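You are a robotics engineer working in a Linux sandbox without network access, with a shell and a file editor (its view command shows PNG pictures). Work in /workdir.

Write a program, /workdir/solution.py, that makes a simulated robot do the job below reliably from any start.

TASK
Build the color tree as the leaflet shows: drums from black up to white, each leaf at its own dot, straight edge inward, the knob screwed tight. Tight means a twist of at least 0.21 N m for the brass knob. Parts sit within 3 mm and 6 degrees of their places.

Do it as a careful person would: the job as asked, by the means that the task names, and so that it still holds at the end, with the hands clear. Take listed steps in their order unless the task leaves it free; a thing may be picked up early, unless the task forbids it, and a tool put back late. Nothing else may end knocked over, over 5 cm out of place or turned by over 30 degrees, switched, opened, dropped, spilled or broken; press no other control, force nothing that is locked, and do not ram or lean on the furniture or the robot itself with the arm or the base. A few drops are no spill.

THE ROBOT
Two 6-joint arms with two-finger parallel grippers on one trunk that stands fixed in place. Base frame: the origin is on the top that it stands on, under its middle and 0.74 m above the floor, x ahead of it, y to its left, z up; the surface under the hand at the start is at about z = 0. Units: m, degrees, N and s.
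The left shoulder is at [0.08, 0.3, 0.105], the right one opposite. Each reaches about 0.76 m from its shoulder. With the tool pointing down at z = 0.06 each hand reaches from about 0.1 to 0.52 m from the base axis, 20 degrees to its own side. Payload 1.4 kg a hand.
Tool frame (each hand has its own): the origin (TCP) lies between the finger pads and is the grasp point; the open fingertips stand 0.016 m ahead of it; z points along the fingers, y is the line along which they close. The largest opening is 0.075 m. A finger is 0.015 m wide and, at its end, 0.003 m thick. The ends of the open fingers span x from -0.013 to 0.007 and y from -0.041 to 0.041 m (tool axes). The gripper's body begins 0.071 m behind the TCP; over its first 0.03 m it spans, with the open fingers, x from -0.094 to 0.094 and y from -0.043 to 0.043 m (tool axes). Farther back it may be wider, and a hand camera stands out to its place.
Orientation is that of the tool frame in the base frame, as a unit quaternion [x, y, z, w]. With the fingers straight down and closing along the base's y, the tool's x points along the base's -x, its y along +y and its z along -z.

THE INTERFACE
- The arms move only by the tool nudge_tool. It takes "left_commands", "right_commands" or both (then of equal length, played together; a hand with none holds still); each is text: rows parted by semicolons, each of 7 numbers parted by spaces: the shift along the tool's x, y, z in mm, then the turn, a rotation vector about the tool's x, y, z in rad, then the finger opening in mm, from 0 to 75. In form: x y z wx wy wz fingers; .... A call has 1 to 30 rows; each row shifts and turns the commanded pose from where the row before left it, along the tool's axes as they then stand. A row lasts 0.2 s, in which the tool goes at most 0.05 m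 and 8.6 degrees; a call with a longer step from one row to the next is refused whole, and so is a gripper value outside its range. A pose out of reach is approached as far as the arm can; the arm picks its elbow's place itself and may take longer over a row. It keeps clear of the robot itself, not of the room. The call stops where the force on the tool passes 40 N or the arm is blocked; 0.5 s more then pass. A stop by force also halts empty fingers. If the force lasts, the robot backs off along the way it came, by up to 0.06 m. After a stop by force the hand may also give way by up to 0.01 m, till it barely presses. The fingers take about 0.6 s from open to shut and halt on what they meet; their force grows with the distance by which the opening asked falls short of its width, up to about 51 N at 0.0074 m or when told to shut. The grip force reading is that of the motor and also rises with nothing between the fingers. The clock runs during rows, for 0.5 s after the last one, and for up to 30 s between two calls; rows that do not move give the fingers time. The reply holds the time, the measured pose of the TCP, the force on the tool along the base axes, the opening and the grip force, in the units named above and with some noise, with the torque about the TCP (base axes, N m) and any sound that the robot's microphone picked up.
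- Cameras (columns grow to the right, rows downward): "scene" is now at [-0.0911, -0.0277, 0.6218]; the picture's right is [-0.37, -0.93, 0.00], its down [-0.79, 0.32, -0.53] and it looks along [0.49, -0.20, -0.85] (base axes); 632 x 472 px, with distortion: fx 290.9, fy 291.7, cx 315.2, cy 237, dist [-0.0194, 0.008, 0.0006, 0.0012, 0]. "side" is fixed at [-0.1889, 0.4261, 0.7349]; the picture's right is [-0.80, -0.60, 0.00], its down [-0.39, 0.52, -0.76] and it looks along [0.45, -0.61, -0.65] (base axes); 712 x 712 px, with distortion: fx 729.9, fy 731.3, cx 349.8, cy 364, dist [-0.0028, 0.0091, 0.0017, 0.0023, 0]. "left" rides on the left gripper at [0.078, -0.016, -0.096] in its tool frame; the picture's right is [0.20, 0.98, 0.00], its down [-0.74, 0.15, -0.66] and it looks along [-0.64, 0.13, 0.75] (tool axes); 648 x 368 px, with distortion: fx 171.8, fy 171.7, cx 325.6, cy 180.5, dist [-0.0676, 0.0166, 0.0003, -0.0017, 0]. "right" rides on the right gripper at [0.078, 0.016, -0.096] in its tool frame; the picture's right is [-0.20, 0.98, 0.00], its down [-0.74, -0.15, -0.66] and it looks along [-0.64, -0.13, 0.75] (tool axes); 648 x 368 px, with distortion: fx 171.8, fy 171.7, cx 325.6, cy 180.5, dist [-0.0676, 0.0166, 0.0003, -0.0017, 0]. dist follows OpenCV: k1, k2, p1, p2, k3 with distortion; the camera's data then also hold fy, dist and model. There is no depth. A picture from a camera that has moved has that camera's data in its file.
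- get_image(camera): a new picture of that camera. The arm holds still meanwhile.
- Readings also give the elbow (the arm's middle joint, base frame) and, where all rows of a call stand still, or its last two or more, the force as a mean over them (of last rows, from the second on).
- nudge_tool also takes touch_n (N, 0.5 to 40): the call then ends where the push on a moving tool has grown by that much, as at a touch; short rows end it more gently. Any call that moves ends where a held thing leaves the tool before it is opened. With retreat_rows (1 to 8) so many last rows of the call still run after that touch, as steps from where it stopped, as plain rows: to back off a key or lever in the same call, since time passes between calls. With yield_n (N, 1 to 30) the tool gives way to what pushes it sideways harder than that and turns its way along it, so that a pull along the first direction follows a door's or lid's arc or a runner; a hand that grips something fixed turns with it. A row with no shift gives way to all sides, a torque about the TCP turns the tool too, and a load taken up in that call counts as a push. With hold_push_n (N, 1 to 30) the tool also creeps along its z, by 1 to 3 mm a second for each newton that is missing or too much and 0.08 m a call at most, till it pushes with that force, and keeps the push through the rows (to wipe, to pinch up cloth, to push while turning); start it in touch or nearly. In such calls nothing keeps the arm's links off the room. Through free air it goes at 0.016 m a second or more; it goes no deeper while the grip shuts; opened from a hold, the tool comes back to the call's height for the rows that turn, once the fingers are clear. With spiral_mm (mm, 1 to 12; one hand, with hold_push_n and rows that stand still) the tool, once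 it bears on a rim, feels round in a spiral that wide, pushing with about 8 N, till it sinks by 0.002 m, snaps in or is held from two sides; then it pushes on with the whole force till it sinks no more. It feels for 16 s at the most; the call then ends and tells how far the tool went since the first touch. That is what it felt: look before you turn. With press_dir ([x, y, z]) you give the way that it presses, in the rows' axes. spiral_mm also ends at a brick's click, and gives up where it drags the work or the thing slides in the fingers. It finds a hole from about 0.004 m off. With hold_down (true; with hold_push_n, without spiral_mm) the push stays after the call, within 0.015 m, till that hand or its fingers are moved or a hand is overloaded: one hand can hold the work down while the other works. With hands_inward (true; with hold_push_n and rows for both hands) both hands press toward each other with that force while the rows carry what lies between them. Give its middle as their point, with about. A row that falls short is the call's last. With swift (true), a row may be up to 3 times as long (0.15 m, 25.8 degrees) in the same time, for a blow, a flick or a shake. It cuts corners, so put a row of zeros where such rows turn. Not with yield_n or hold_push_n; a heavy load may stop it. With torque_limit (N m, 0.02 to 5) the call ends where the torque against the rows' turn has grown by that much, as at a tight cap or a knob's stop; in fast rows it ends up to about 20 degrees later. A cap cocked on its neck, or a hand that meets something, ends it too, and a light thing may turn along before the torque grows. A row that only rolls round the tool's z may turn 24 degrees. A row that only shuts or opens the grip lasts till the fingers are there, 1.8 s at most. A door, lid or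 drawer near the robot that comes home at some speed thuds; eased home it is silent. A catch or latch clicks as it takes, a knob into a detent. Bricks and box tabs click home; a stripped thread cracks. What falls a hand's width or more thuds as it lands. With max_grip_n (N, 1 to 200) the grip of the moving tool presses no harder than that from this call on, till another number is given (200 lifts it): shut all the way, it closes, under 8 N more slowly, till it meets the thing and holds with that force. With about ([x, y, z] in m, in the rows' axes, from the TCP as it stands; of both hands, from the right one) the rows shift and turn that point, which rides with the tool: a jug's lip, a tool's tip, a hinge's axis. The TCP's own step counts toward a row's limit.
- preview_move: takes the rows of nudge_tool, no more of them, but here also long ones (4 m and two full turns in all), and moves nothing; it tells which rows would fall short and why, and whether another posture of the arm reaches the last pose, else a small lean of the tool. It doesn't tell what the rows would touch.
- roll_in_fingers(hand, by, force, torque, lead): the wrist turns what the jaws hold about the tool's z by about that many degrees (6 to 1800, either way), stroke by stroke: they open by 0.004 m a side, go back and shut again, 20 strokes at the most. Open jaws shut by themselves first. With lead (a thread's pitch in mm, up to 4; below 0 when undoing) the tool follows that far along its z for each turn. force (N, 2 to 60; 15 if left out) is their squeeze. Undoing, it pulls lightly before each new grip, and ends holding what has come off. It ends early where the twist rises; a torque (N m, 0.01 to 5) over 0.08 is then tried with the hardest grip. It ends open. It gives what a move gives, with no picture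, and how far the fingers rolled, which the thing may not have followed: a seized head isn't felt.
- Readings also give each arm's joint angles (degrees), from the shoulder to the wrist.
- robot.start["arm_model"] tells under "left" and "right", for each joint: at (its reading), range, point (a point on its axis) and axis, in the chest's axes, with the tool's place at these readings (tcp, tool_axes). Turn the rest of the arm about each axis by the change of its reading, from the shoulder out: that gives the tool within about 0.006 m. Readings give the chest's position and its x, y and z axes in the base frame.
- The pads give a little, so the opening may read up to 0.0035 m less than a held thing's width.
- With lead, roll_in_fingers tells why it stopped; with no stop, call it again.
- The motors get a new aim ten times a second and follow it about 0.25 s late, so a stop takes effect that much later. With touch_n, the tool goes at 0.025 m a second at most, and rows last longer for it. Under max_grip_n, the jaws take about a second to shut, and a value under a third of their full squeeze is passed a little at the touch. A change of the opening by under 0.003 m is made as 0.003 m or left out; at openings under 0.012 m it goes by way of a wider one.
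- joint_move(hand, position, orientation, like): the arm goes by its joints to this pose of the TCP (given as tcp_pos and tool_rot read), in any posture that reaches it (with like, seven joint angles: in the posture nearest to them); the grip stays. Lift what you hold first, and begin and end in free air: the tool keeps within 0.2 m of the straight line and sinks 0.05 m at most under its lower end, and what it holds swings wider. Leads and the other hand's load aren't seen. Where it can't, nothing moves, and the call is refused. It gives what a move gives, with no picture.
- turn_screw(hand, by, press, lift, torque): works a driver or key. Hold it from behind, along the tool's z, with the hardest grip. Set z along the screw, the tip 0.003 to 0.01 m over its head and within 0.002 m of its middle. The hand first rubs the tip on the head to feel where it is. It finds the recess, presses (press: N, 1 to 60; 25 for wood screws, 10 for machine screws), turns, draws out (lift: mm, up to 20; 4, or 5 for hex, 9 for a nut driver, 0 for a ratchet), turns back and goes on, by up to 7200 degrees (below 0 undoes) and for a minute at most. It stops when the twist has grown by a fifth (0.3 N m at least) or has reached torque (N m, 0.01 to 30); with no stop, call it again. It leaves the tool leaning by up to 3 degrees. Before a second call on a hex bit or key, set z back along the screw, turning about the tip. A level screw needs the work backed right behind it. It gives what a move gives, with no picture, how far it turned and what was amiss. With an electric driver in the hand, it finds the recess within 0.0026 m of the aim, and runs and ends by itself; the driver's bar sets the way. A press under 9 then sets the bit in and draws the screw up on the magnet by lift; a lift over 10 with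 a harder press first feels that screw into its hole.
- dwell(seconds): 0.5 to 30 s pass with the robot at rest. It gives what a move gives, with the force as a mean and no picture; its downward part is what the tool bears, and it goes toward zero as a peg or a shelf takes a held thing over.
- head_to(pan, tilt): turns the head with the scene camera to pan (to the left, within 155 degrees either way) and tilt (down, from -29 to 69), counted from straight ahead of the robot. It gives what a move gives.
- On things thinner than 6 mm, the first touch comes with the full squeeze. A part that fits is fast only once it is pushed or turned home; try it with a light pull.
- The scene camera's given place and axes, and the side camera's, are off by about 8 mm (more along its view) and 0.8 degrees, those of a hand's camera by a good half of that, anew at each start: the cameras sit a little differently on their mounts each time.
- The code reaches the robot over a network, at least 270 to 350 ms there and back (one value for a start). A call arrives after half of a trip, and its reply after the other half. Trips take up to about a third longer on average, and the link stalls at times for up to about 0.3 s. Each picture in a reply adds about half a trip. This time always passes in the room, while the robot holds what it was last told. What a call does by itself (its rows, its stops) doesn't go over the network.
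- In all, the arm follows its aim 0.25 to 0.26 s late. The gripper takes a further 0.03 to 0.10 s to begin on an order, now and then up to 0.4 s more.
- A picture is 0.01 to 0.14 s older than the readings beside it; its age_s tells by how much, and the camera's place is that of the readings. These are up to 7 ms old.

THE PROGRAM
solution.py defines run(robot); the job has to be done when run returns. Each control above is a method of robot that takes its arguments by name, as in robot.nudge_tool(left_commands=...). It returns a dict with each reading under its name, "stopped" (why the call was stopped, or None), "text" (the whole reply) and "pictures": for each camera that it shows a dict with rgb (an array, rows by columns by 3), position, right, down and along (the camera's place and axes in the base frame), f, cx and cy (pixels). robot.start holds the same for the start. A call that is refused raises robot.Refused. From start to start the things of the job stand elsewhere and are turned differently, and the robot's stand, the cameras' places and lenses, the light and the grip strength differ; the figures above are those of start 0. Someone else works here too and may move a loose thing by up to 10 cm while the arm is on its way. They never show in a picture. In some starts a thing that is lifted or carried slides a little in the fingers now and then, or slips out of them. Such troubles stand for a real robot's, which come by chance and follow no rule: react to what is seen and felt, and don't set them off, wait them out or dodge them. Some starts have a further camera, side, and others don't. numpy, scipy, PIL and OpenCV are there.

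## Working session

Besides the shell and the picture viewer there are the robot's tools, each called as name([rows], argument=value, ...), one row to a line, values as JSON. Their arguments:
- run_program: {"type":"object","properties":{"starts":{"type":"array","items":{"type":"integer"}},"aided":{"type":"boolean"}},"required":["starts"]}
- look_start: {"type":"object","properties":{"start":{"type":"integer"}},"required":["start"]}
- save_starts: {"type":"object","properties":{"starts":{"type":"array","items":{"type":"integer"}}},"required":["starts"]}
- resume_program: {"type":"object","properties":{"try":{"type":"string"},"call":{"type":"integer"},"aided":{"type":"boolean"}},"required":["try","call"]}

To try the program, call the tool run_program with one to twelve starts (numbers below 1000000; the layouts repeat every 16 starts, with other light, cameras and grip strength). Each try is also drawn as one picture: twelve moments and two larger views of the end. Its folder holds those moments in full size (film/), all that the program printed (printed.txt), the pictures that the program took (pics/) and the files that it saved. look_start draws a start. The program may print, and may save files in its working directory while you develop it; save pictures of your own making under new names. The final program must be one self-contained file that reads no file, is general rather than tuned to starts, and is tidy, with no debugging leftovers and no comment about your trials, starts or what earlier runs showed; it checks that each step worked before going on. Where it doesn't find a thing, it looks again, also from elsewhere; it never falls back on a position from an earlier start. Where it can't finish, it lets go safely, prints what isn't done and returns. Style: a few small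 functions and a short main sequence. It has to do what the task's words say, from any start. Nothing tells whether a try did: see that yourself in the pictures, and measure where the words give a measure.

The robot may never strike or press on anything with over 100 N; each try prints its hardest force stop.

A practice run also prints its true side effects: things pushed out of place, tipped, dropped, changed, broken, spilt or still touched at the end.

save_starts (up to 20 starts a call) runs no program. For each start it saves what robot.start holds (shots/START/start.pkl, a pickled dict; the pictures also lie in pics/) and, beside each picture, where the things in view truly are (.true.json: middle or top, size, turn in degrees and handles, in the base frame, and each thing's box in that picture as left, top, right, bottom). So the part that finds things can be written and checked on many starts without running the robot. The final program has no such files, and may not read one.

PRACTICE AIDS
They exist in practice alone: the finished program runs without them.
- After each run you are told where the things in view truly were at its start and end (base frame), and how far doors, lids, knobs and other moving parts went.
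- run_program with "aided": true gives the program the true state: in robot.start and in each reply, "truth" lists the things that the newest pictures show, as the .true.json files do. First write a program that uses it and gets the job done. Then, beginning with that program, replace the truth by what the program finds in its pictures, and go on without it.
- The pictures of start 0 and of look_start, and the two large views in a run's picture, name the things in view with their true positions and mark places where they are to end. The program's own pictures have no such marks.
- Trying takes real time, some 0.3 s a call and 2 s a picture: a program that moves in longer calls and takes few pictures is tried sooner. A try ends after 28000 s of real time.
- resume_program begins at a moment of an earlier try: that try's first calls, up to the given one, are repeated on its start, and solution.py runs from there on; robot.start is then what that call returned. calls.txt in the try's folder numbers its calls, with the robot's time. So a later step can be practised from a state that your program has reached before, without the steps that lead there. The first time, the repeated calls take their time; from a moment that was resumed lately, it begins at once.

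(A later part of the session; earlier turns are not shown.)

```bash
cd /workdir && cat src/d_kit.py src/e_belief.py src/f_world.py
```

```text
# ---------------------------------------------------------------- the shapes of the fingers and the kit

FINGER_BACK = np.array([[6.7, 3.3, 12.5], [6.7, 5, 3.5], [6.7, 7.2, -8.5], [6.7, 13.7, -25.5], [6, 25.2, -50.5]]) / 1000
FINGER_PAD = np.array([[-9.8, .4, 12.5], [-17.8, .4, 3.5], [-25.8, .4, -8.5], [-37.8, .4, -25.5]]) / 1000
FINGER_TIP = np.array([[6.7, .5, 16.5], [6.7, 2.5, 16.5]]) / 1000
FINGER_ROOT = np.array([[6, 27, -70], [6, 0, -70], [-60, 0, -60]]) / 1000
PALM = np.array([[x, y, z] for x in (.012, -.09) for y in (-.06, .06) for z in (-.056, -.085)])

FOOT_RADIUS, FOOT_TOP, ROD_TOP, ROD_RADIUS = .098, .026, .173, .004
DOT_CIRCLE, DOT_RADIUS = .0806, .0076
CHIP_WIDTH, CHIP_HEIGHT, TAB_HEIGHT, LEAF_HEIGHT, LEAF_HALF = .021, .0234, .015, .132, .002
TAB_INNER, TAB_OUTER, TAB_WIDTH = .0015, .0405, .039
LEAF_SEAT = np.array([.024, 0, .012])
WOOD = (200, 165, 115)
HUES = {"yellow": (232, 205, 85), "green": (65, 145, 75), "teal": (60, 155, 150), "blue": (50, 85, 165),
        "purple": (110, 60, 130), "pink": (215, 135, 160), "red": (190, 55, 50), "orange": (220, 135, 65)}
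DARKER, LIGHTER = (-1, 0, 0), (1, 0, 0)


def finger(points, opening, sign):
    return (points + Y * opening / 2) * [1, sign, 1]


def finger_outline(opening):
    parts = []
    for sign in (1, -1):
        for points, outward, count in ((FINGER_BACK, sign * Y, 4), (FINGER_PAD, -sign * Y, 4), (FINGER_TIP, X + Z, 2)):
            points = finger(points, opening, sign)
            parts += [line(a, b, outward, count, step=DARKER, weight=.3) for a, b in zip(points, points[1:])]
    return np.vstack(parts)


def seat(hue):
    """Where a leaf stands in the foot's frame: the dots follow each other in the order of HUES."""
    return flat(0, 0, 45 * list(HUES).index(hue)) @ pose(LEAF_SEAT)


class Foot:
    balls = np.zeros((0, 4))

    def outline(self, eye):
        parts = []
        for index, hue in enumerate(HUES.values()):
            out, side, _ = turn(Z, 45 * index).T
            parts.append(ring(out * DOT_CIRCLE + Z * FOOT_TOP, DOT_RADIUS, 14, step=tone(hue) - tone(WOOD)))
            for sign in (1, -1):
                at = Z * FOOT_TOP + sign * side * .003
                parts.append(line(at + out * .028, at + out * .061, sign * side, 4, step=DARKER, weight=.05))
        return np.vstack(parts)

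    def solids(self, frame):
        return [post(FOOT_RADIUS, 0, FOOT_TOP, frame), post(ROD_RADIUS, 0, ROD_TOP, frame)]


class Round:
    """A drum, the disc or the knob; its frame lies in the middle of its underside."""

    def __init__(self, radius, height, bevel, hole, colour):
        self.radius, self.height, self.bevel, self.hole, self.colour = radius, height, bevel, hole, colour
        self.balls = np.array([[0, 0, height / 2, radius]])

    def outline(self, eye):
        step = chroma(self.colour)
        rim = ring(np.zeros(3), self.radius - self.bevel, 32, step=step, weight=.3)
        out = rim[:, 6:9].copy()
        ray = eye - rim[:, :3] - Z * self.height / 2
        normal = unit(np.sign(ray[:, 2:]) * (out * ray[:, 2:] - Z * (ray * out).sum(1)[:, None]))
        rim[:, :3] += self.bevel * normal + Z * np.where(normal[:, 2:] > 0, self.height - self.bevel, self.bevel)
        rim[:, 6:9] = normal
        parts = [rim]
        if eye[2] > self.height:
            crease = ring(Z * (self.height - .3 * self.bevel), self.radius - .3 * self.bevel, 24, weight=.1)
            parts.append(crease[(crease[:, 6:9] @ eye) > self.radius + .3 * length(eye[:2])])
            if self.hole:
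                parts.append(ring(Z * self.height, self.hole, 10, step=DARKER, weight=.3))
        grazing = np.degrees(np.arccos(min(self.radius / length(eye[:2]), 1)))
        for sign in (1, -1):
            out = turn(Z, bearing(eye) + sign * grazing) @ X
            parts.append(line(out * self.radius + Z * self.bevel, out * self.radius + Z * (self.height - self.bevel),
                              out, round(self.height / .004), step=step, weight=.3))
        return np.vstack(parts)

    def solids(self, frame):
        return [post(self.radius, 0, self.height, frame)]


class Leaf:
    """Its frame lies at the foot of the straight edge: x points to the stepped edge, z up."""

    def __init__(self, hue, rows):
        self.colour, self.widths = HUES[hue], CHIP_WIDTH * np.array(rows)
        self.levels = TAB_HEIGHT + CHIP_HEIGHT * np.arange(len(rows) + 1)
        corners = [(TAB_INNER, 0), (TAB_OUTER, 0), (TAB_OUTER, TAB_HEIGHT)]
        for width, low, high in zip(self.widths, self.levels, self.levels[1:]):
            corners += [(width, low), (width, high)]
        corners += [(0, LEAF_HEIGHT), (0, TAB_HEIGHT), (TAB_INNER, TAB_HEIGHT)]
        self.corners = np.insert(list(dict.fromkeys(corners)), 1, 0, 1)
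        self.balls = np.array([(x, 0, z, .007) for width, z in zip([.042, *self.widths], self.levels - .008)
                               for x in np.arange(.006, width, .015)])

    def outline(self, eye):
        near = LEAF_HALF * Y * np.sign(eye[1])
        neck = np.array([[TAB_INNER, 0, TAB_HEIGHT], [TAB_OUTER, 0, TAB_HEIGHT]])
        onto_chips = dict(outward=-Z, step=tone(self.colour) - tone((230, 230, 230)), weight=.3)
        parts = [line(*neck + near, count=4, **onto_chips)]
        for end, out in zip(neck, (-X, X)):
            if (eye - end) @ out > 0:
                parts.append(line(end - near, end + near, count=2, **onto_chips))
        for before, a, b in zip(np.roll(self.corners, 1, 0), self.corners, np.roll(self.corners, -1, 0)):
            out, last = np.cross(Y, unit(b - a)), np.cross(Y, unit(a - before))
            count, facing = round(length(b - a) / .006), (eye - a) @ out > 0
            style = dict(step=chroma(self.colour) if max(a[2], b[2]) > TAB_HEIGHT else (0, 0, 0), weight=.3)
            face = -near if facing else near
            parts.append(line(a + face, b + face, out + unit(face), count, **style))
            if facing != ((eye - a) @ last > 0) and out @ (a - before) > 0:
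                parts.append(line(a - near, a + near, out + last, 2, **style))
        return np.vstack(parts)

    def solids(self, frame):
        return [block((0, -LEAF_HALF, 0), (self.widths.max(), LEAF_HALF, LEAF_HEIGHT), frame)]


class Holder:
    """Its frame lies under its middle, turned as its leaves are."""
    half, height = np.array([.04, .095]), .024
    seats = [pose((-.021, y, .010)) for y in (.069, .023, -.023, -.069)]

    def outline(self, eye):
        parts = []
        for out in (X, Y, -X, -Y):
            side = np.cross(Z, out)
            middle, reach = out * (np.abs(out[:2]) @ self.half), side * (np.abs(side[:2]) @ self.half)
            for at in [middle + Z * self.height] + [middle] * int((eye - middle) @ out > 0):
                parts.append(line(at - reach, at + reach, out, round(length(reach) / .006), weight=.1))
        return np.vstack(parts)

    def solids(self, frame):
        return [block((*-self.half, 0), (*self.half, self.height), frame)]


class Leaflet:
    """Its frame lies in the middle of its lower edge."""
    half, height, slope = .21, .297, turn(Y, 28)

    def outline(self, eye):
        up, ends = self.slope @ Z * self.height, (-self.half * Y, self.half * Y)
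        sides = [line(end, end + up / 2, end, 8, step=LIGHTER, weight=.02) for end in ends]
        return np.vstack(sides + [line(*ends, -X - Z, 24, step=LIGHTER, weight=.02)])

    def solids(self, frame):
        return [block((-.005, -self.half, 0), (.06, self.half, self.height), frame @ pose(turn=self.slope))]


HOLDERS = ["first holder", "second holder"]
LEAF_PLACES = [(holder, place_in_holder) for holder in HOLDERS for place_in_holder in Holder.seats]
DRUMS = ["black", "dark grey", "light grey", "white"]
STACK = DRUMS + ["disc", "knob"]
LEAF_STEPS = [["blue", "teal", "green"], ["purple", "yellow"], ["pink", "red", "orange"]]
KIT = {"foot": Foot(), "leaflet": Leaflet(), HOLDERS[0]: Holder(), HOLDERS[1]: Holder(),
       "disc": Round(.028, .014, .001, .005, WOOD), "knob": Round(.016, .018, .003, 0, (170, 125, 40)),
       "black": Round(.019, .031, .001, .005, (35, 35, 35)), "dark grey": Round(.019, .028, .001, .005, (90, 90, 90)),
       "light grey": Round(.019, .032, .001, .005, (170, 170, 170)),
       "white": Round(.019, .029, .001, .005, (235, 235, 235))}
KIT |= {hue: Leaf(hue, rows) for hue, rows in {
    "yellow": (2, 2, 3, 4, 4), "green": (2, 3, 4, 3, 2), "teal": (2, 3, 3, 3, 2), "blue": (3, 4, 3, 2, 2),
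    "purple": (4, 4, 3, 3, 2), "pink": (2, 2, 3, 4, 3), "red": (3, 4, 4, 3, 2), "orange": (2, 3, 4, 4, 2)}.items()}


def seat_height(name):
    return FOOT_TOP + sum(KIT[below].height for below in STACK[:STACK.index(name)])


def landing(name):
    """The height at which a part comes to rest on the rod; the knob is caught by its thread."""
    return ROD_TOP - .006 if name == "knob" else seat_height(name)


def title(name):
    return name + (" drum" if name in DRUMS else " leaf" if name in HUES else "")


# ---------------------------------------------------------------- what is known, and how well

def shifted(value, change):
    return value @ motion(change) if value.ndim == 2 else value + change


class Belief:
    """Named poses and offsets with one joint covariance: an extended Kalman filter."""

    def __init__(self):
        self.values, self.rows, self.cov = {}, {}, np.zeros((0, 0))

    def put(self, name, value, cov):
        if name not in self.rows:
            self.rows[name] = len(self.cov) + np.arange(len(cov))
            self.cov = np.pad(self.cov, (0, len(cov)))
        self.values[name] = value
        self.loosen(name, cov, keep=0)

    def loosen(self, name, cov, keep=1.0):
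        rows = self.rows[name]
        self.cov[rows] *= np.reshape(keep, (-1, 1))
        self.cov[:, rows] *= keep
        self.cov[np.ix_(rows, rows)] += cov

    def slope(self, function):
        """The pose that a function makes of the values, and its change with each of them."""
        used = set()
        base = function(lambda name: used.add(name) or self.values[name])
        slope = np.zeros((6, len(self.cov)))
        for name in used:
            varied = self.values | {name: shifted(self.values[name], 1e-6 * np.eye(len(self.rows[name])))}
            slope[:, self.rows[name]] = vector(inv(base) @ function(varied.get)).T / 1e-6
        return base, slope

    def doubt(self, function):
        slope = self.slope(function)[1]
        return slope @ self.cov @ slope.T

    def redefine(self, name, function):
        self.values[name], slope = self.slope(function)
        change = np.eye(len(self.cov))
        change[self.rows[name]] = slope
        self.cov = change @ self.cov @ change.T

    def observe(self, function, fit, noise):
        """Takes in a measurement of the function's pose."""
        before, change = self.values, np.zeros(len(self.cov))
        for _ in range(2):
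            expected, slope = self.slope(function)
            share = self.cov @ slope.T @ inv(np.eye(6) + fit.information @ (slope @ self.cov @ slope.T + noise))
            change = share @ (fit.information @ (vector(inv(expected) @ fit.seen) + slope @ change) + fit.pull)
            self.values = {name: shifted(value, change[self.rows[name]]) for name, value in before.items()}
        self.cov -= share @ fit.information @ slope @ self.cov
        self.cov = (self.cov + self.cov.T) / 2


class Trouble(Exception):
    """A step that did not work."""


class Defeat(Exception):
    """A step that is not worth trying again."""


class World:
    """The robot, the things found so far, and what each of them is fixed to."""

    def __init__(self, robot):
        self.robot, self.belief, self.parent, self.shade = robot, Belief(), {}, {}
        self.fences, self.across, self.chance = [], [-.28, .28], np.random.default_rng(0)
        self.home, self.weight, self.camera = None, 10, "scene"
        self.wariness, self.retakes, self.wound, self.tight = 0, dict.fromkeys(HUES, 0), 0, False
        self.arms = {side: Arm(self, side) for side in SIDE}
        self.add("head", View(robot.start["pictures"]["scene"]).given, spread(0, 0))
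        self.add("scene eye", np.eye(4), spread([5, 5, 9], .6), "head")

    def add(self, name, local, cov, parent=None):
        self.belief.put(name, local, cov)
        self.parent[name] = parent

    def known(self, name):
        return name in (None, *SIDE) or name in self.parent and self.known(self.parent[name])

    def forget(self, name):
        """Gives up a thing's place; the arms keep off the spot where it stood till it is found again."""
        if not self.parent[name]:
            self.fences += [solid for part in [name, *self.on(name)] for solid in KIT[part].solids(self.where(part))]
        del self.parent[name]

    def lose(self, name):
        """A round part that leaves the fingers on the rod slides down it; anything else has to be looked for."""
        if name in STACK and self.known("foot") and length(place(self.between("foot", name)())[:2]) < .006:
            self.add(name, pose(Z * landing(name)), spread([.5, .5, 3 if name == "knob" else 1], .5), "foot")
        else:
            self.forget(name)

    @contextlib.contextmanager
    def daring(self):
        """For a while, plans may come nearer to the robot than is sure to be allowed."""
        self.wariness -= .045
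        yield
        self.wariness += .045

    def swap(self, a, b):
        for table in (self.belief.values, self.belief.rows, self.parent):
            table[a], table[b] = table[b], table[a]

    def where(self, name, get=None):
        get = get or self.belief.values.get
        if name in self.arms:
            return self.arms[name].tool(get)
        return self.where(self.parent[name], get) @ get(name) if self.parent[name] else get(name)

    def between(self, frame, name):
        """The function that gives a thing's pose in another's frame."""
        return lambda get=None: (inv(self.where(frame, get)) if frame else np.eye(4)) @ self.where(name, get)

    def fasten(self, name, parent):
        self.belief.redefine(name, self.between(parent, name))
        self.parent[name] = parent

    def solids(self, without=()):
        standing = [name for name in KIT if self.known(name) and name not in without]
        return HEAD_POLE + [solid for name in standing for solid in KIT[name].solids(self.where(name))]

    def on(self, parent):
        return [name for name in KIT if self.parent.get(name) == parent]

    def fence_in(self):
        """Keeps the arms high wherever they go beyond the stretch of the table that holds the kit."""
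        self.across += [place(self.where(name))[1] for name in KIT if self.known(name)]
        left, right = max(self.across) + .17, min(self.across) - .17
        self.fences = [block((-1, left, 0), (1, 2, .22)), block((-1, -2, 0), (1, right, .22))]

    def look(self, camera):
        reply = self.robot.get_image(camera=camera)
        view = View(reply["pictures"][camera])
        view.camera = camera
        if camera == "scene":
            self.belief.values["head"] = view.given
        else:
            self.arms[camera].arrive(view.given @ inv(self.arms[camera].mount))
            self.arms[camera].mask(view)
        view.pose = self.where(camera + " eye")
        table = pose(self.open_spots(view, .03))
        view.white = np.median(view.tones(table, [np.zeros(3)]) if len(table) else view.tone, (0, 1))
        self.camera = camera
        debug_look(self, view, reply)  #DBG
        return view

    def hidden(self, view, points, without=()):
        bodies = [arm.body() for side, arm in self.arms.items() if side != view.camera]
        centres, radii = (np.concatenate(part) for part in zip(*bodies))
        return shadowed(place(view.pose), points, self.solids(without), centres, radii)

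    def open_spots(self, view, step, height=0.0):
        """The free spots of the table within reach over which the view shows a point at that height."""
        spots = place(flat(*grid(np.arange(-.12, .6, step), np.arange(-.8, .8, step))))
        spots = spots[np.min([length(spots - arm_base(side)) for side in SIDE], 0) < .62]
        spots = spots[view.colours(spots + height * Z)[1]]
        spots = spots[distance(spots, self.solids()) > .012]
        return spots[~self.hidden(view, spots + height * Z)]

    def outline(self, view, name, where):
        outline = KIT[name].outline(apply(inv(where), place(view.pose)))
        return outline[~self.hidden(view, apply(where, outline[:, :3] + .0005 * Z), [name])]

    def measure(self, view, name, outline, noise, least):
        """Fits an outline where the thing is expected and, if it matches well enough, learns from it."""
        seen = self.between(view.camera + " eye", name)
        view.pose = self.where(view.camera + " eye")
        fit = view.fit(outline, self.where(name), 2 * (self.belief.doubt(seen) + noise))
        fit.good = fit.match > least and fit.count >= 15
        debug_fit(self, view, name, fit, seen())  #DBG
        if fit.good:
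            self.belief.observe(seen, fit, noise)
            view.pose = self.where(view.camera + " eye")
        return fit

    def sight(self, view, name, least=.15):
        noise = spread(.3, .1) if name == "foot" else spread(.6, .4)
        return self.measure(view, name, self.outline(view, name, self.where(name)), noise, least)

    def expect(self, view, name, least=.15):
        """Sights a thing that has to be there, with the parts on it, and forgets its place if it is not."""
        rounds = [part for part in STACK if self.parent.get(part) == name]
        leaves = [part for part in HUES if self.parent.get(part) == name]
        fits = [self.sight(view, part, least) for part in [name] + rounds[-1:] + leaves]
        note("expect", name, sum(fit.match * fit.count for fit in fits) / max(1, sum(fit.count for fit in fits)))  #DBG
        if sum((fit.match - least) * fit.count for fit in fits) <= 0:
            self.forget(name)
            raise Trouble("the %s is not where it was" % title(name))
```

```bash
cd /workdir && cat src/h1_find.py src/h2_look.py src/z_main.py
```

```text
# ---------------------------------------------------------------- finding the things in a picture

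OBLIQUE_EYE = np.array([.4, 0, .6])
LEAF_MIDDLE = np.array([CHIP_WIDTH, 0, LEAF_HEIGHT / 2])
FALLEN = spread([4, 7, 4], [5, 3, 5], LEAF_MIDDLE)


def scatter(tones):
    return np.abs(tones - np.median(tones, 1, keepdims=True)).sum(-1).mean(-1)


def tints(view, poses, points):
    """The two colour axes at a thing's points, with the grey table as white."""
    return (view.tones(poses, points) - view.white) * [0, 1, 1]


def likeness(view, poses, points, colour=WOOD):
    """From 0 to 1, how much the points have the hue of a colour."""
    tint, hue = tints(view, poses, points), unit(chroma(colour))
    return np.clip((tint @ hue - 1.5 * length(np.cross(tint, hue))) / .15, 0, 1)


def facing_eye(view, spots):
    return pose(spots, turn(Z, bearing(place(view.pose) - spots)))


def combined(poses, changes):
    return (poses[:, None] @ changes).reshape(-1, 4, 4)


def foot_chances(world, view):
    """Poses of the foot and their scores: first by its rim, then by the dots that its leaves leave in sight."""
    poses = facing_eye(view, world.open_spots(view, .005, FOOT_TOP))
    rims = view.scan(Round(FOOT_RADIUS, FOOT_TOP, .001, 0, WOOD).outline(OBLIQUE_EYE), poses, .006)
    solids = [solid for name in world.on("foot") for solid in KIT[name].solids(world.belief.values[name])]
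    poses = combined(poses[np.argsort(-rims)[:1]], flat(0, 0, np.arange(0, 360, 4)))
    shifts, dots = flat(*grid(*[np.arange(-.009, .01, .003)] * 2)), KIT["foot"].outline(None)[::2]
    scores = [view.scan(dots[~shadowed(apply(inv(where), place(view.pose)), dots[:, :3], solids)], where @ shifts, .004)
              for where in poses]
    return combined(poses, shifts), np.ravel(scores) + rims.max(initial=0) - .72


def leaflet_chances(world, view):
    poses = combined(pose(world.open_spots(view, .009)), flat(0, 0, np.arange(-24, 25, 4)))
    poses = poses[place(poses)[:, 0] > place(world.where("foot"))[0]]
    return poses, view.scan(KIT["leaflet"].outline(None), poses, .007) - .3


def holder_chances(world, view):
    (deep, wide), top = Holder.half, Holder.height
    fronts = pose(world.open_spots(view, .004, top))
    fronts = fronts[likeness(view, fronts, [(0, -.005, top), (0, .005, top)]).min(1) > .5]
    poses = combined(fronts, flat(0, 0, np.arange(-60, 61, 3)) @ pose(X * (deep - .008)))
    poses = poses[likeness(view, poses, [(.009 - deep, y, top) for y in (-.08, -.04, .04, .08)]).mean(1) > .6]
    rim = np.vstack([line((-deep, -wide, 0), (-deep, wide, 0), -X, 8)]
                    + [line((-deep, side * wide, 0), (0, side * wide, 0), side * Y, 4) for side in (1, -1)])
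    inner, outer = (np.array([likeness(view, poses, rim[:, :3] + way * rim[:, 6:9] + z * Z) for z in (0, top)])
                    for way in (-.005, .005))
    return poses, inner.mean((0, 2)) - outer.min(0).mean(1) - .68


def round_chances(world, view, name):
    """A drum is known by the dark hole in its plain top, the disc and the knob by their colour."""
    part = KIT[name]
    top = ring(Z * part.height, .6 * part.radius, 8)[:, :3]
    poses = facing_eye(view, world.open_spots(view, .003, part.height))
    if name in DRUMS:
        hole = ring(Z * part.height, .002, 4)[:, :3]
        mark = np.minimum(view.tones(poses, top)[..., 0].min(1) - view.tones(poses, hole)[..., 0].min(1), .7)
    else:
        mark = .7 * likeness(view, poses, top).mean(1)
    poses, mark, outline = poses[mark > .1], mark[mark > .1], part.outline(OBLIQUE_EYE)
    around = outline[:32, :3] + .008 * outline[:32, 6:9]
    unrest = .5 * scatter(view.tones(poses, top)) + .4 * scatter(view.tones(poses, around) * [.3, 1, 1])
    return poses, view.scan(outline, poses, .0035) + .4 * mark - unrest - .4 * likeness(view, poses, around).mean(1) - .6


def leaf_chances(world, view, hue):
    """A leaf that has slipped out of a hand lies on the table, on either face, and may be propped on something."""
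    leaf, spots = KIT[hue], world.open_spots(view, .005)
    spots = pose(spots[(spots[:, 1] > min(world.across) - .1) & (spots[:, 1] < max(world.across) + .1)])
    if not len(spots):
        return spots, np.zeros(0)
    inner, outer = (likeness(view, spots, ring(np.zeros(3), radius, 8)[:, :3], leaf.colour) for radius in (.015, .09))
    poses = combined(spots[np.argsort(outer.mean(1) - inner.mean(1))[:300]], flat(0, 0, np.arange(0, 360, 6)))
    face, along, across = grid([90, -90], [0, 12, -12], [0, 15, -15])
    rests = pose(turn=turn(X, face + along) @ turn(Z, across)) @ pose(-LEAF_MIDDLE)
    rests = raised(rests, LEAF_HALF - apply(rests, leaf.corners)[..., 2].min(1))
    outline = leaf.outline(Y)[::2]
    outline[:, [1, 7]] = 0
    scores = np.array([view.scan(outline, poses @ rest, .006) for rest in rests])
    poses = (poses[scores.argmax(1)] @ rests)[np.argsort(-scores.max(1))[:8]]
    fits = [view.fit(world.outline(view, hue, where), where, FALLEN) for where in poses]
    return poses, np.array([fit.score / max(fit.count, 70) - .24 for fit in fits])


def chances(world, view, name):
    """Poses at which the view may show a thing, and their scores, which are above 0 where it does."""
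    if isinstance(KIT[name], Round):
        return round_chances(world, view, name)
    if name in HUES:
        return leaf_chances(world, view, name)
    return {"foot": foot_chances, "leaflet": leaflet_chances}.get(name, holder_chances)(world, view)


def adopt(world, view, name, where):
    """Believes that a thing is where a picture shows it, as far as that camera's pose can be trusted."""
    ground = flat(*place(where)[:2], yaw(where))
    seen = inv(view.pose) @ ground

    def on_table(get):
        eye = world.where(view.camera + " eye", get)
        ray = place(eye @ pose(place(seen))) - place(eye)
        spot = place(eye) - ray * place(eye)[..., 2:] / ray[..., 2:]
        return pose(spot, turn(Z, yaw(eye @ seen))) @ inv(ground) @ where

    world.add(name, where, spread(0, 0))
    world.belief.redefine(name, on_table)
    upright = spread([3, 3, .2], [.1, .1, 0 if name in STACK else 2.5])
    world.belief.loosen(name, FALLEN if name in HUES else upright)
    world.sight(view, name)
    if name == "foot":
        world.home = place(world.where(name))


def hue_votes(world, view):
    """For each place in the holders and each hue, how well the straight edge there shows that hue."""
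    edge_points = line((0, 0, .02), (0, 0, .125), X, 20)[:, :3]
    leans, hues, votes = pose(turn=turn(X, np.arange(-6, 6.1, .5))), unit(chroma(list(HUES.values()))), []
    for holder, place_in_holder in LEAF_PLACES:
        stand = world.where(holder) @ place_in_holder
        shown = view.colours(apply(stand, edge_points))[1] & ~world.hidden(view, apply(stand, edge_points - .003 * X))
        tint = tints(view, stand @ leans, edge_points)[:, shown, None]
        likeness = (tint * hues).sum(-1) - length(np.cross(tint, hues))
        votes.append((np.maximum(likeness, 0) / (length(tint) + .15)).sum(1).max(0) / len(edge_points))
    return np.array(votes)


def name_leaves(world, votes):
    for hue, index in zip(HUES, linear_sum_assignment(-votes.T)[1]):
        holder, place_in_holder = LEAF_PLACES[index]
        world.add(hue, place_in_holder, spread([1, .4, .5], [3, 1, .5]), holder)


def missing(world):
    return [name for name in KIT if name not in world.parent]


def recognise(world, view):
    """Adopts the missing things that a picture shows; the drums' names follow their brightness."""
    for name in missing(world):
        poses, scores = chances(world, view, name)
        debug_chances(world, view, name, poses, scores)  #DBG
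        if scores.max(initial=0) > 0:
            adopt(world, view, name, poses[scores.argmax()])
            if name in DRUMS:
                top = view.tones(world.where(name)[None], ring(Z * KIT[name].height, .011, 12)[:, :3])
                world.shade.setdefault(name, np.median(top[..., 0]) - view.white[0])
        elif name == "foot":
            return


# ---------------------------------------------------------------- looking and calibrating

def viewpoints(arm, spot, near, far, without=()):
    """Easy tool poses whose camera has a clear view of a spot."""
    uniform = arm.world.chance.uniform
    poses = tool(np.zeros(3), arm.facing(spot) + uniform(-60, 60, 800), uniform(10, 50, 800))
    rays = unit(np.c_[uniform(-.5, .5, 800), uniform(-.65, -.3, 800), np.ones(800)]) * uniform(near, far, (800, 1))
    poses = pose(spot - place(poses @ arm.mount @ pose(rays))) @ poses
    poses = poses[(arm.ease(poses, arm.opening) > .6) & (place(poses)[:, 2] > .08)]
    poses = poses[arm.clearance(arm.solve(poses)) > .03]
    blocked = shadowed(spot, place(poses @ arm.mount), arm.world.solids(without))
    return poses[~blocked]


def fit_fingers(arm, view):
    view.free[2:-2, 2:-2] = 1
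    return arm.world.measure(view, arm.side, finger_outline(arm.width), spread(.3, .05), .2).good


def calibrate(world, arm):
    """Learns the arm's errors from its fingers and from the foot's dots, seen from five different sides."""
    arm.other.rest()
    poses = viewpoints(arm, place(world.where("foot")) + Z * FOOT_TOP, .2, .3, ["foot"])
    angles, seen = arm.solve(poses), arm.calibrated_at
    while len(seen) < 5:
        best = np.argmax(length(angles[:, None] - seen).min(1) if seen else -length(angles - arm.angles))
        arm.opening = (.075, .03)[len(seen) % 2]
        arm.travel(poses[best])
        view = world.look(arm.side)
        world.expect(view, "foot")
        fit_fingers(arm, view)
        seen.append(angles[best])


def scene_views(world):
    """Pictures of the whole table, with the arms and the head turned another way for each."""
    for swing, pan in ((0, 0), (45, -20), (-45, 20)):
        for arm in world.arms.values():
            arm.rest(swing)
        world.robot.head_to(pan=pan, tilt=62)
        yield world.look("scene")


def hand_views(world):
    """Closer pictures of the table around each arm's base."""
    for heading in (0, -70, 70, 130):
        for arm in world.arms.values():
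            spot = arm_base(arm.side) * [1, 1, 0] + turn(Z, -heading * SIDE[arm.side]) @ X * .15
            arm.other.rest()
            poses = viewpoints(arm, spot, .2, .35)
            if len(poses):
                arm.travel(poses[unit(place(poses @ arm.mount) - spot)[:, 2].argmax()])
                yield world.look(arm.side)


def search(world, names, views):
    """Looks through the views until the named things are found."""
    while set(names) & set(missing(world)):
        view = next(views, None)
        if view is None:
            raise Defeat("cannot find the " + ", ".join(title(name) for name in missing(world)))
        recognise(world, view)
    if names:
        world.fence_in()


def views_nearest_first(world):
    return itertools.chain(map(world.look, {world.camera: 0, "scene": 0}), scene_views(world), hand_views(world))


def confirm(world, name):
    """Makes sure that a part is where it is believed to be, by one of the first few views."""
    if not any(world.sight(view, name, .19).good for view in itertools.islice(views_nearest_first(world), 5)):
        world.forget(name)
        raise Trouble("the %s is not in its place" % title(name))


def sort_drums(world):
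    """Gives the drums their names by their brightness."""
    for a, b in itertools.combinations(DRUMS, 2):
        if world.shade[a] > world.shade[b]:
            world.swap(a, b)
            world.shade[a], world.shade[b] = world.shade[b], world.shade[a]


def read_hues(world):
    """Names the leaves anew, from the scene camera and from a close look at each holder."""
    votes = hue_votes(world, next(scene_views(world)))
    for holder in HOLDERS:
        spot = apply(world.where(holder), (-.025, 0, .07))
        arm = min(world.arms.values(), key=lambda arm: length(spot - arm_base(arm.side)))
        arm.other.rest()
        poses = viewpoints(arm, spot, .15, .25, world.on(holder))
        if len(poses):
            arm.travel(poses[(unit(spot - place(poses @ arm.mount)) @ world.where(holder)[:3, 0]).argmax()])
            view = world.look(arm.side)
            if not world.sight(view, holder).good:
                world.forget(holder)
                raise Trouble("the %s is not where it was" % holder)
            votes += 2 * hue_votes(world, view)
    note("votes", (votes * 100).round())  #DBG
    name_leaves(world, votes)


# ---------------------------------------------------------------- the job

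FURNISHINGS = ["foot", "leaflet", *HOLDERS]


def back_off(world):
    """Opens each empty hand and draws it back from whatever it is near; a load is lifted off what it touches."""
    for arm in sorted(world.arms.values(), key=lambda arm: bool(arm.load)):
        with contextlib.suppress(Trouble):
            if arm.load:
                balls = carried(arm.load, world.where(arm.load))
                if (distance(balls[:, :3], world.solids([arm.load])) < balls[:, 3]).any():
                    arm.go(raised(arm.tool(), .035), settle=False)
            elif arm.clearance(arm.angles) < .015:
                arm.grip(max(arm.opening, min(arm.width + .015, .075)))
                arm.go(backed(arm.tool(), .05), settle=False)


def persist(world, step, *arguments, needs=KIT):
    """Does a step; after trouble it backs off, looks for what is lost, and goes on from what then holds."""
    world.wariness = 0
    for tries_left in range(5, -1, -1):
        try:
            search(world, needs, views_nearest_first(world))
            return step(world, *arguments)
        except (Trouble, world.robot.Refused) as trouble:
            say("TROUBLE", str(trouble)[:90])  #DBG
            back_off(world)
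            if not tries_left:
                raise Defeat(trouble)


def first_look(world):
    for arm in world.arms.values():
        arm.go(tool(place(arm.tool()) * [1, 1, 0] + .24 * Z, arm.facing(place(arm.tool())), 35), False, .03)
    name_leaves(world, np.eye(len(HUES)))
    search(world, FURNISHINGS, scene_views(world))


def survey(world):
    persist(world, first_look, needs=[])
    for arm in world.arms.values():
        persist(world, calibrate, arm, needs=FURNISHINGS)
    persist(world, read_hues, needs=FURNISHINGS)
    persist(world, sort_drums)


def leaf_step(world):
    """Sets the next leaf, or turns the foot toward where it can be set; a fallen leaf is picked up first."""
    for hue in world.on(None):
        if hue in HUES:
            gather(world, hue)
    hue, setter, angle = next_leaf(world)
    note("next", hue, setter.side, angle)  #DBG
    if angle:
        turn_foot(world, angle)
    else:
        plant(world, hue, setter)


def set_leaves(world):
    for _ in range(50):
        if not leaves_to_set(world):
            return
        persist(world, leaf_step)
    raise Defeat("the leaves do not all go in")


def clear_hands(world):
    for arm in world.arms.values():
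        if arm.load:
            set_down(arm)
    for arm in world.arms.values():
        arm.rest()


def report(world):
    undone = ["the %s is not in its place" % title(name) for name in [*STACK, *HUES]
              if world.parent.get(name) != "foot" or name in HUES and misfit(world, name) > .003]
    undone += [] if world.tight else ["the knob is not tight"]
    print("Not done: " + "; ".join(undone) if undone else "The colour tree is built.")


def run(robot):
    world = World(robot)
    try:
        survey(world)
        note("surveyed", debug_survey(world))  #DBG
        for drum in DRUMS:
            persist(world, stack, drum)
        set_leaves(world)
        persist(world, stack, "disc")
        persist(world, stack, "knob")
        persist(world, tighten)
    except Defeat as defeat:
        print("Giving up:", defeat)
    with contextlib.suppress(Defeat):
        persist(world, clear_hands, needs=[])
    debug_end(world)  #DBG
    report(world)
```

```bash
cd /workdir && cat src/i_rounds.py; cat dev/drop.py; cat dev/full.py
```

```text
# ---------------------------------------------------------------- the drums, the disc and the knob

PINCH, SLANTS = np.array([0, 0, .013]), np.arange(-110, 111, 10)
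THREAD_PITCH, TIGHT, KNOB_OPENING = .00125, .42, .045


def pinch(name, spot, heading, lean):
    """Tool poses that pinch a round part standing at the spot, the fingertips clear of what it stands on."""
    lowest = .002 + .003 * np.cos(np.radians(lean)) + .007 * np.abs(np.sin(np.radians(lean)))
    return raised(tool(spot, heading, lean), np.maximum(lowest, KIT[name].height / 2 - .002)) @ pose(-PINCH)


def jaws_for(name):
    return min(2 * KIT[name].radius + .02, .075)


def pinch_ease(arm, name, spot, leans):
    """How easily an arm pinches a part on the table or the rod, by lean and by the heading's slant."""
    lean, slant = grid(leans, SLANTS)
    poses, without = pinch(name, spot, arm.facing(spot) + slant, lean), [name]
    ends = poses, backed(poses, .06)
    if spot[2] > FOOT_TOP:
        ends, without = (raised(poses, .02), raised(poses, -.025)), ["foot", *STACK]
    ease = np.min([arm.ease(end, jaws_for(name), without, NO_BALLS) for end in ends], 0)
    return np.where(ease > 0, ease * (1 - np.abs(slant) / 400), ease).reshape(len(leans), -1)


def ranked(world, spot, leans, scores_for):
    """The pinches with a score above 0 as (score, arm, heading, lean), the best first."""
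    plans = [(score, arm, arm.facing(spot) + slant, lean) for arm in world.arms.values()
             for score, lean, slant in zip(scores_for(arm).ravel(), *grid(leans, SLANTS)) if score > 0]
    return sorted(plans, key=lambda plan: -plan[0])


def carrying_pinches(world, name, spot):
    """The pinches with which a part at the spot can go straight onto the rod."""
    leans, liking = np.arange(5, 46, 5), {"black": 40, "dark grey": 40}.get(name, 20)

    def scores_for(arm):
        at_rod = pinch_ease(arm, name, apply(world.where("foot"), Z * ROD_TOP), leans).max(1, keepdims=True)
        ease = np.minimum(pinch_ease(arm, name, spot, leans), at_rod)
        return (ease > .15) * (ease + 1 - np.abs(leans[:, None] - liking) / 60)

    return ranked(world, spot, leans, scores_for)


def awkward_pinches(world, name, spot):
    """Any pinches for a part at the spot, also those so near the robot that it may not allow them."""
    leans = np.arange(-55, 46, 5)
    scores = {arm: pinch_ease(arm, name, spot, leans) for arm in world.arms.values()}
    with world.daring():
        for arm in scores:
            scores[arm] = (pinch_ease(arm, name, spot, leans) > 0) * (scores[arm] + 2 - np.abs(leans[:, None]) / 200)
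    return ranked(world, spot, leans, scores.get)


def first_allowed(name, spot, pinches):
    for score, arm, heading, lean in pinches:
        arm.opening = jaws_for(name)
        if arm.may_approach(pinch(name, spot, heading, lean)):
            note("carry", name, score, arm.side, lean, heading)  #DBG
            return arm, heading, lean
        note("barred", name, score, arm.side, lean, heading)  #DBG


def doubt_drum(world, view, name):
    """How much better than its own the outline of the next lighter drum fits, which differs in height."""
    where = world.where(name)
    doubt = 2 * (world.belief.doubt(world.between(view.camera + " eye", name)) + spread(1.5, .4))
    own, other = (view.fit(KIT[drum].outline(apply(inv(where), place(view.pose))), where, doubt).match
                  for drum in DRUMS[DRUMS.index(name):][:2])
    note("twin", name, own, other)  #DBG
    return other - own


def take_round(name, arm, heading, lean):
    world, doubt = arm.world, 0
    grip = lambda: pinch(name, place(world.where(name)), heading, lean)
    arm.travel(backed(grip(), .06))
    for way in (.025, 0):
        view = world.look(arm.side)
        if name in DRUMS[:-1]:
            doubt += doubt_drum(world, view, name)
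        world.belief.loosen(name, spread([2, 2, 0], 0))
        world.expect(view, name, .2)
        arm.go(backed(grip(), way))
    if name in DRUMS[:-1]:
        lighter = DRUMS[DRUMS.index(name) + 1]
        if doubt > .06 + .5 * abs(world.shade[lighter] - world.shade[name]):
            world.swap(name, lighter)
            raise Trouble("two drums were mixed up")
    world.expect(world.look(arm.side), name, .12)
    arm.reach(grip())
    facing_hand = flat(0, 0, heading - yaw(world.where(name)))
    world.belief.redefine(name, lambda get: get(name) @ facing_hand)
    arm.take_hold(name, 2 * KIT[name].radius)
    world.sight(world.look(arm.side), name)
    arm.go(raised(backed(arm.tool(), .035), .02), settle=False)


def set_down(arm, suits=lambda spot: True):
    """Stands the part in the hand on the nearest free spot of the table that suits."""
    world, name = arm.world, arm.load
    spots = place(flat(*grid(np.arange(.14, .39, .03), np.arange(min(world.across), max(world.across), .03))))
    spots = spots[distance(spots, world.solids([name])) > .05]
    opening = arm.width + .02
    for spot in spots[np.argsort(length(spots - place(arm.tool())))]:
        poses = holding(arm, spot + .001 * Z, arm.facing(spot) + SLANTS[np.argsort(np.abs(SLANTS))])
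        ease = np.minimum(arm.ease(poses, opening, [name], NO_BALLS), arm.ease(backed(poses, .04), opening))
        if ease.max() > .3 and suits(spot) and arm.may_approach(poses[ease.argmax()], .04):
            arm.travel(backed(poses[ease.argmax()], .04))
            arm.go(poses[ease.argmax()])
            world.add(name, flat(*spot[:2], yaw(world.where(name))), spread([3, 3, .2], [.1, .1, 0]))
            arm.grip(opening)
            return arm.go(backed(arm.tool(), .06), settle=False)
    raise Trouble("no room to set down the " + title(name))


def fetch_round(world, name):
    """Takes a part so that it can go on the rod; from an awkward place it is first moved to an easier one."""
    for _ in range(3):
        spot = place(world.where(name))
        plan = first_allowed(name, spot, carrying_pinches(world, name, spot)[:12])
        if plan:
            return take_round(name, *plan)
        plan = first_allowed(name, spot, awkward_pinches(world, name, spot)[:200])
        say("aside", name, plan and (plan[0].side, round(plan[1]), plan[2]))  #DBG
        if not plan:
            break
        take_round(name, *plan)
        set_down(plan[0], lambda spot: any(other[0] > 1 for other in carrying_pinches(world, name, spot)))
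        confirm(world, name)
    raise Trouble("no arm reaches the " + title(name))


def holding(arm, spot, heading):
    """The tool poses that hold the part in the hand upright with its underside at a spot."""
    back = inv(arm.world.belief.values[arm.load])
    return pose(spot, turn(Z, heading - bearing(np.cross(back[:3, 1], Z)))) @ back


def on_axis(arm, height, heading):
    return holding(arm, apply(arm.world.where("foot"), Z * height), heading)


def easy_headings(arm, poses_for):
    """The longest unbroken run of headings at which the arm works at the rod's tip with ease."""
    headings = arm.facing(place(arm.world.where("foot"))) + np.arange(-90, 91, 5)
    ease = np.min([arm.ease(raised(poses_for(headings), up), .045, ["foot", *STACK], NO_BALLS) for up in (0, .025)], 0)
    runs = [run[1:] for run in np.split(np.r_[0, headings], 1 + np.flatnonzero(ease < .3))]
    return max(runs, key=len)


def onto_rod(arm, heading):
    """Brings the hole of the part in the hand onto the tip of the rod."""
    world, name = arm.world, arm.load
    arm.travel(on_axis(arm, ROD_TOP + .025, heading))
    for shift in pose(np.vstack([np.zeros(3), ring(np.zeros(3), .002, 5)[:, :3]])):
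        arm.allow_slide(2)
        for height in (.006, .004):
            view = world.look(arm.side)
            world.expect(view, "foot")
            world.sight(view, name)
            arm.go(on_axis(arm, ROD_TOP + height, heading))
        arm.press(shift @ on_axis(arm, ROD_TOP - .007, heading), -Z, PINCH, .003)
        note("onto", name, mm(world.between("foot", name)()))  #DBG
        spot = place(world.between("foot", name)())
        if spot[2] < ROD_TOP - .003 and length(spot[:2]) < .006:
            return
        say("missed rod", name, mm(world.between("foot", name)()))  #DBG
        arm.go(on_axis(arm, ROD_TOP + .012, heading))
    raise Trouble("the %s does not go onto the rod" % title(name))


def holder_of(world, name):
    return world.arms.get(world.parent[name])


def thread(arm):
    """Threads the part in the hand onto the rod and lets it go as low as the hand can."""
    world, name = arm.world, arm.load
    headings = easy_headings(arm, lambda headings: on_axis(arm, ROD_TOP, headings))
    if not len(headings):
        set_down(arm)
        raise Trouble("the %s has to be taken another way" % title(name))
    heading = headings.mean()
    onto_rod(arm, heading)
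    lowest = ROD_TOP - .065 / np.cos(np.radians(180 - tilt(arm.tool()))) - KIT[name].height / 2
    with contextlib.suppress(Trouble):
        arm.go(on_axis(arm, max(lowest, landing(name)) + .001, heading), settle=name == "knob", step=.008)
    note("low", name, (place(arm.tool()) * 1000).round())  #DBG
    world.add(name, pose(Z * landing(name)), spread([.5, .5, 1], .5), "foot")
    arm.grip(2 * KIT[name].radius + .012)
    arm.go(raised(arm.tool(), ROD_TOP + .04 - place(arm.tool())[2]), settle=False)


def stack(world, name):
    """Brings a drum, the disc or the knob onto the rod."""
    if not world.parent[name]:
        fetch_round(world, name)
    if holder_of(world, name):
        thread(holder_of(world, name))
    confirm(world, name)


def plan_stroke(world, grip, angle):
    """The free arm, lean and first heading for the longest part of a turn about the rod, and that part."""
    plans = []
    for arm, lean in itertools.product(world.arms.values(), range(20, 46, 5)):
        easy = easy_headings(arm, lambda headings: grip(headings, lean))
        if len(easy) > 2 and not arm.load:
            part = np.clip(angle, -np.ptp(easy), np.ptp(easy))
            far = length(place(world.where("foot")) - arm_base(arm.side))
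            score = abs(part) + .1 * np.ptp(easy) - .2 * lean - 200 * far
            plans.append((score, arm, lean, easy.mean() - part / 2, part))
    if not plans:
        raise Trouble("no arm can work at the rod's tip")
    return max(plans, key=lambda plan: plan[0])[1:]


def twist(arm, grip, headings):
    """One stroke on the knob; once it may bear on the disc, the twist is read every few degrees."""
    world = arm.world
    arm.reach(grip(headings[0]))
    arm.grip(0)
    if abs(arm.width - 2 * KIT["knob"].radius + .0015) > .003:
        raise Trouble("the fingers missed the knob")
    path = arm.straining(grip(headings), -1.5 * Z, PINCH)
    seated = landing("knob") - THREAD_PITCH * world.wound / 360 <= seat_height("knob")
    for part in np.array_split(path[1:], len(path) - 1 if seated else 1):
        done = arm.play(np.vstack([part, part[-1:]]))
        world.tight = arm.moment[2] > TIGHT
        note("step", arm.moment[2], arm.force, arm.width * 1000)  #DBG
        if world.tight or not done:
            break
    turned = wrap(headings[0] - bearing(np.cross(arm.tool()[:3, 1], Z)))
    world.wound += turned
    height = max(landing("knob") - THREAD_PITCH * world.wound / 360, seat_height("knob"))
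    world.add("knob", pose(Z * height), spread([.5, .5, 1], .5), "foot")
    arm.go(grip(headings[0] - turned), settle=False)
    arm.grip(KNOB_OPENING)
    note("twist", turned, world.wound, world.tight)  #DBG
    return turned


def tighten(world):
    """Turns the knob, grip after grip, till it holds against a twist well above the one asked for."""
    knob_grip = lambda headings, lean: pinch("knob", place(world.where("knob")), headings, lean)
    arm, lean, heading, swing = plan_stroke(world, knob_grip, -90)
    grip = lambda headings: knob_grip(headings, lean)
    say("tighten", arm.side, lean, heading, swing)  #DBG
    arm.other.rest()
    arm.opening = KNOB_OPENING
    arm.travel(raised(grip(heading), .03))
    for _ in range(2):
        world.expect(world.look(arm.side), "foot")
        arm.go(grip(heading))
    while not world.tight:
        if world.wound > 7.5 * 360:
            raise Defeat("the knob does not get tight")
        turned = twist(arm, grip, np.linspace(heading, heading + swing, 19))
        if turned < 1 and not world.tight:
            raise Trouble("the knob does not turn")
        arm.finish(arm.solve(grip(np.linspace(heading - turned, heading, 15))), True)
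    say("tight", world.wound, arm.moment[2])  #DBG
    debug_probe(arm, grip, heading)  #DBG
    arm.go(raised(arm.tool(), .03), settle=False)
def drop(world,arm):
    hue=arm.load;u=world.chance.uniform;arm.other.rest()
    for _ in range(300):
        spot=np.array([u(.15,.33),u(-.25,.2),u(.03,.07)])
        if distance(spot*[1,1,0],world.solids([hue]))<.075: continue
        T=pose(spot,turn(Z,u(-180,180))@turn(X,u(-25,25))@turn(Y,u(-30,30)))@pose((-.03,0,0))@inv(world.belief.values[hue])
        if arm.ease(T[None],0)[0]>.3 and arm.route(arm.solve(T)) is not None: break
    arm.travel(T,settle=False);world.forget(hue);arm.grip(.05);arm.go(backed(arm.tool(),.05),settle=False)
LEANS=[]
def tab_grips(where):
    lying = pose(turn=turn(X, 90 * np.sign(where[2, 1])))
    lean, heading = grid(sorted(range(-50,41,10),key=lambda l:abs(l-LEANS[-1])), [90, -90])
    return inv(lying) @ tool(apply(lying, (CHIP_WIDTH, 0, .003)), heading, lean) @ pose((.0015, 0, -.0145))
def cycle(world,hue):
    if not holder_of(world,hue): gather(world,hue)
    giver=holder_of(world,hue)
    if holds_tab(giver): hand_over(giver,hue,outer_grip(hue))
def run(robot):
    world=World(robot);world.chance=np.random.default_rng(int(abs(robot.start['left_tcp_pos'][0])*1e4))
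    survey(world)
    for hue in world.chance.permutation(list(HUES))[:2]:
        hue=str(hue);arm=next(a for a in world.arms.values() if fetching_lean(a,hue))
        persist(world,lambda w:take_leaf(arm,hue,top_grip(fetching_lean(arm,hue))))
        for k in range(3):
            LEANS.append([0,20,-20,40,-40,-10][len(LEANS)])
            drop(world,holder_of(world,hue))
            persist(world,cycle,hue)
        drop(world,holder_of(world,hue));search(world,KIT,views_nearest_first(world))
run=guarded(run)
run=guarded(run)
```

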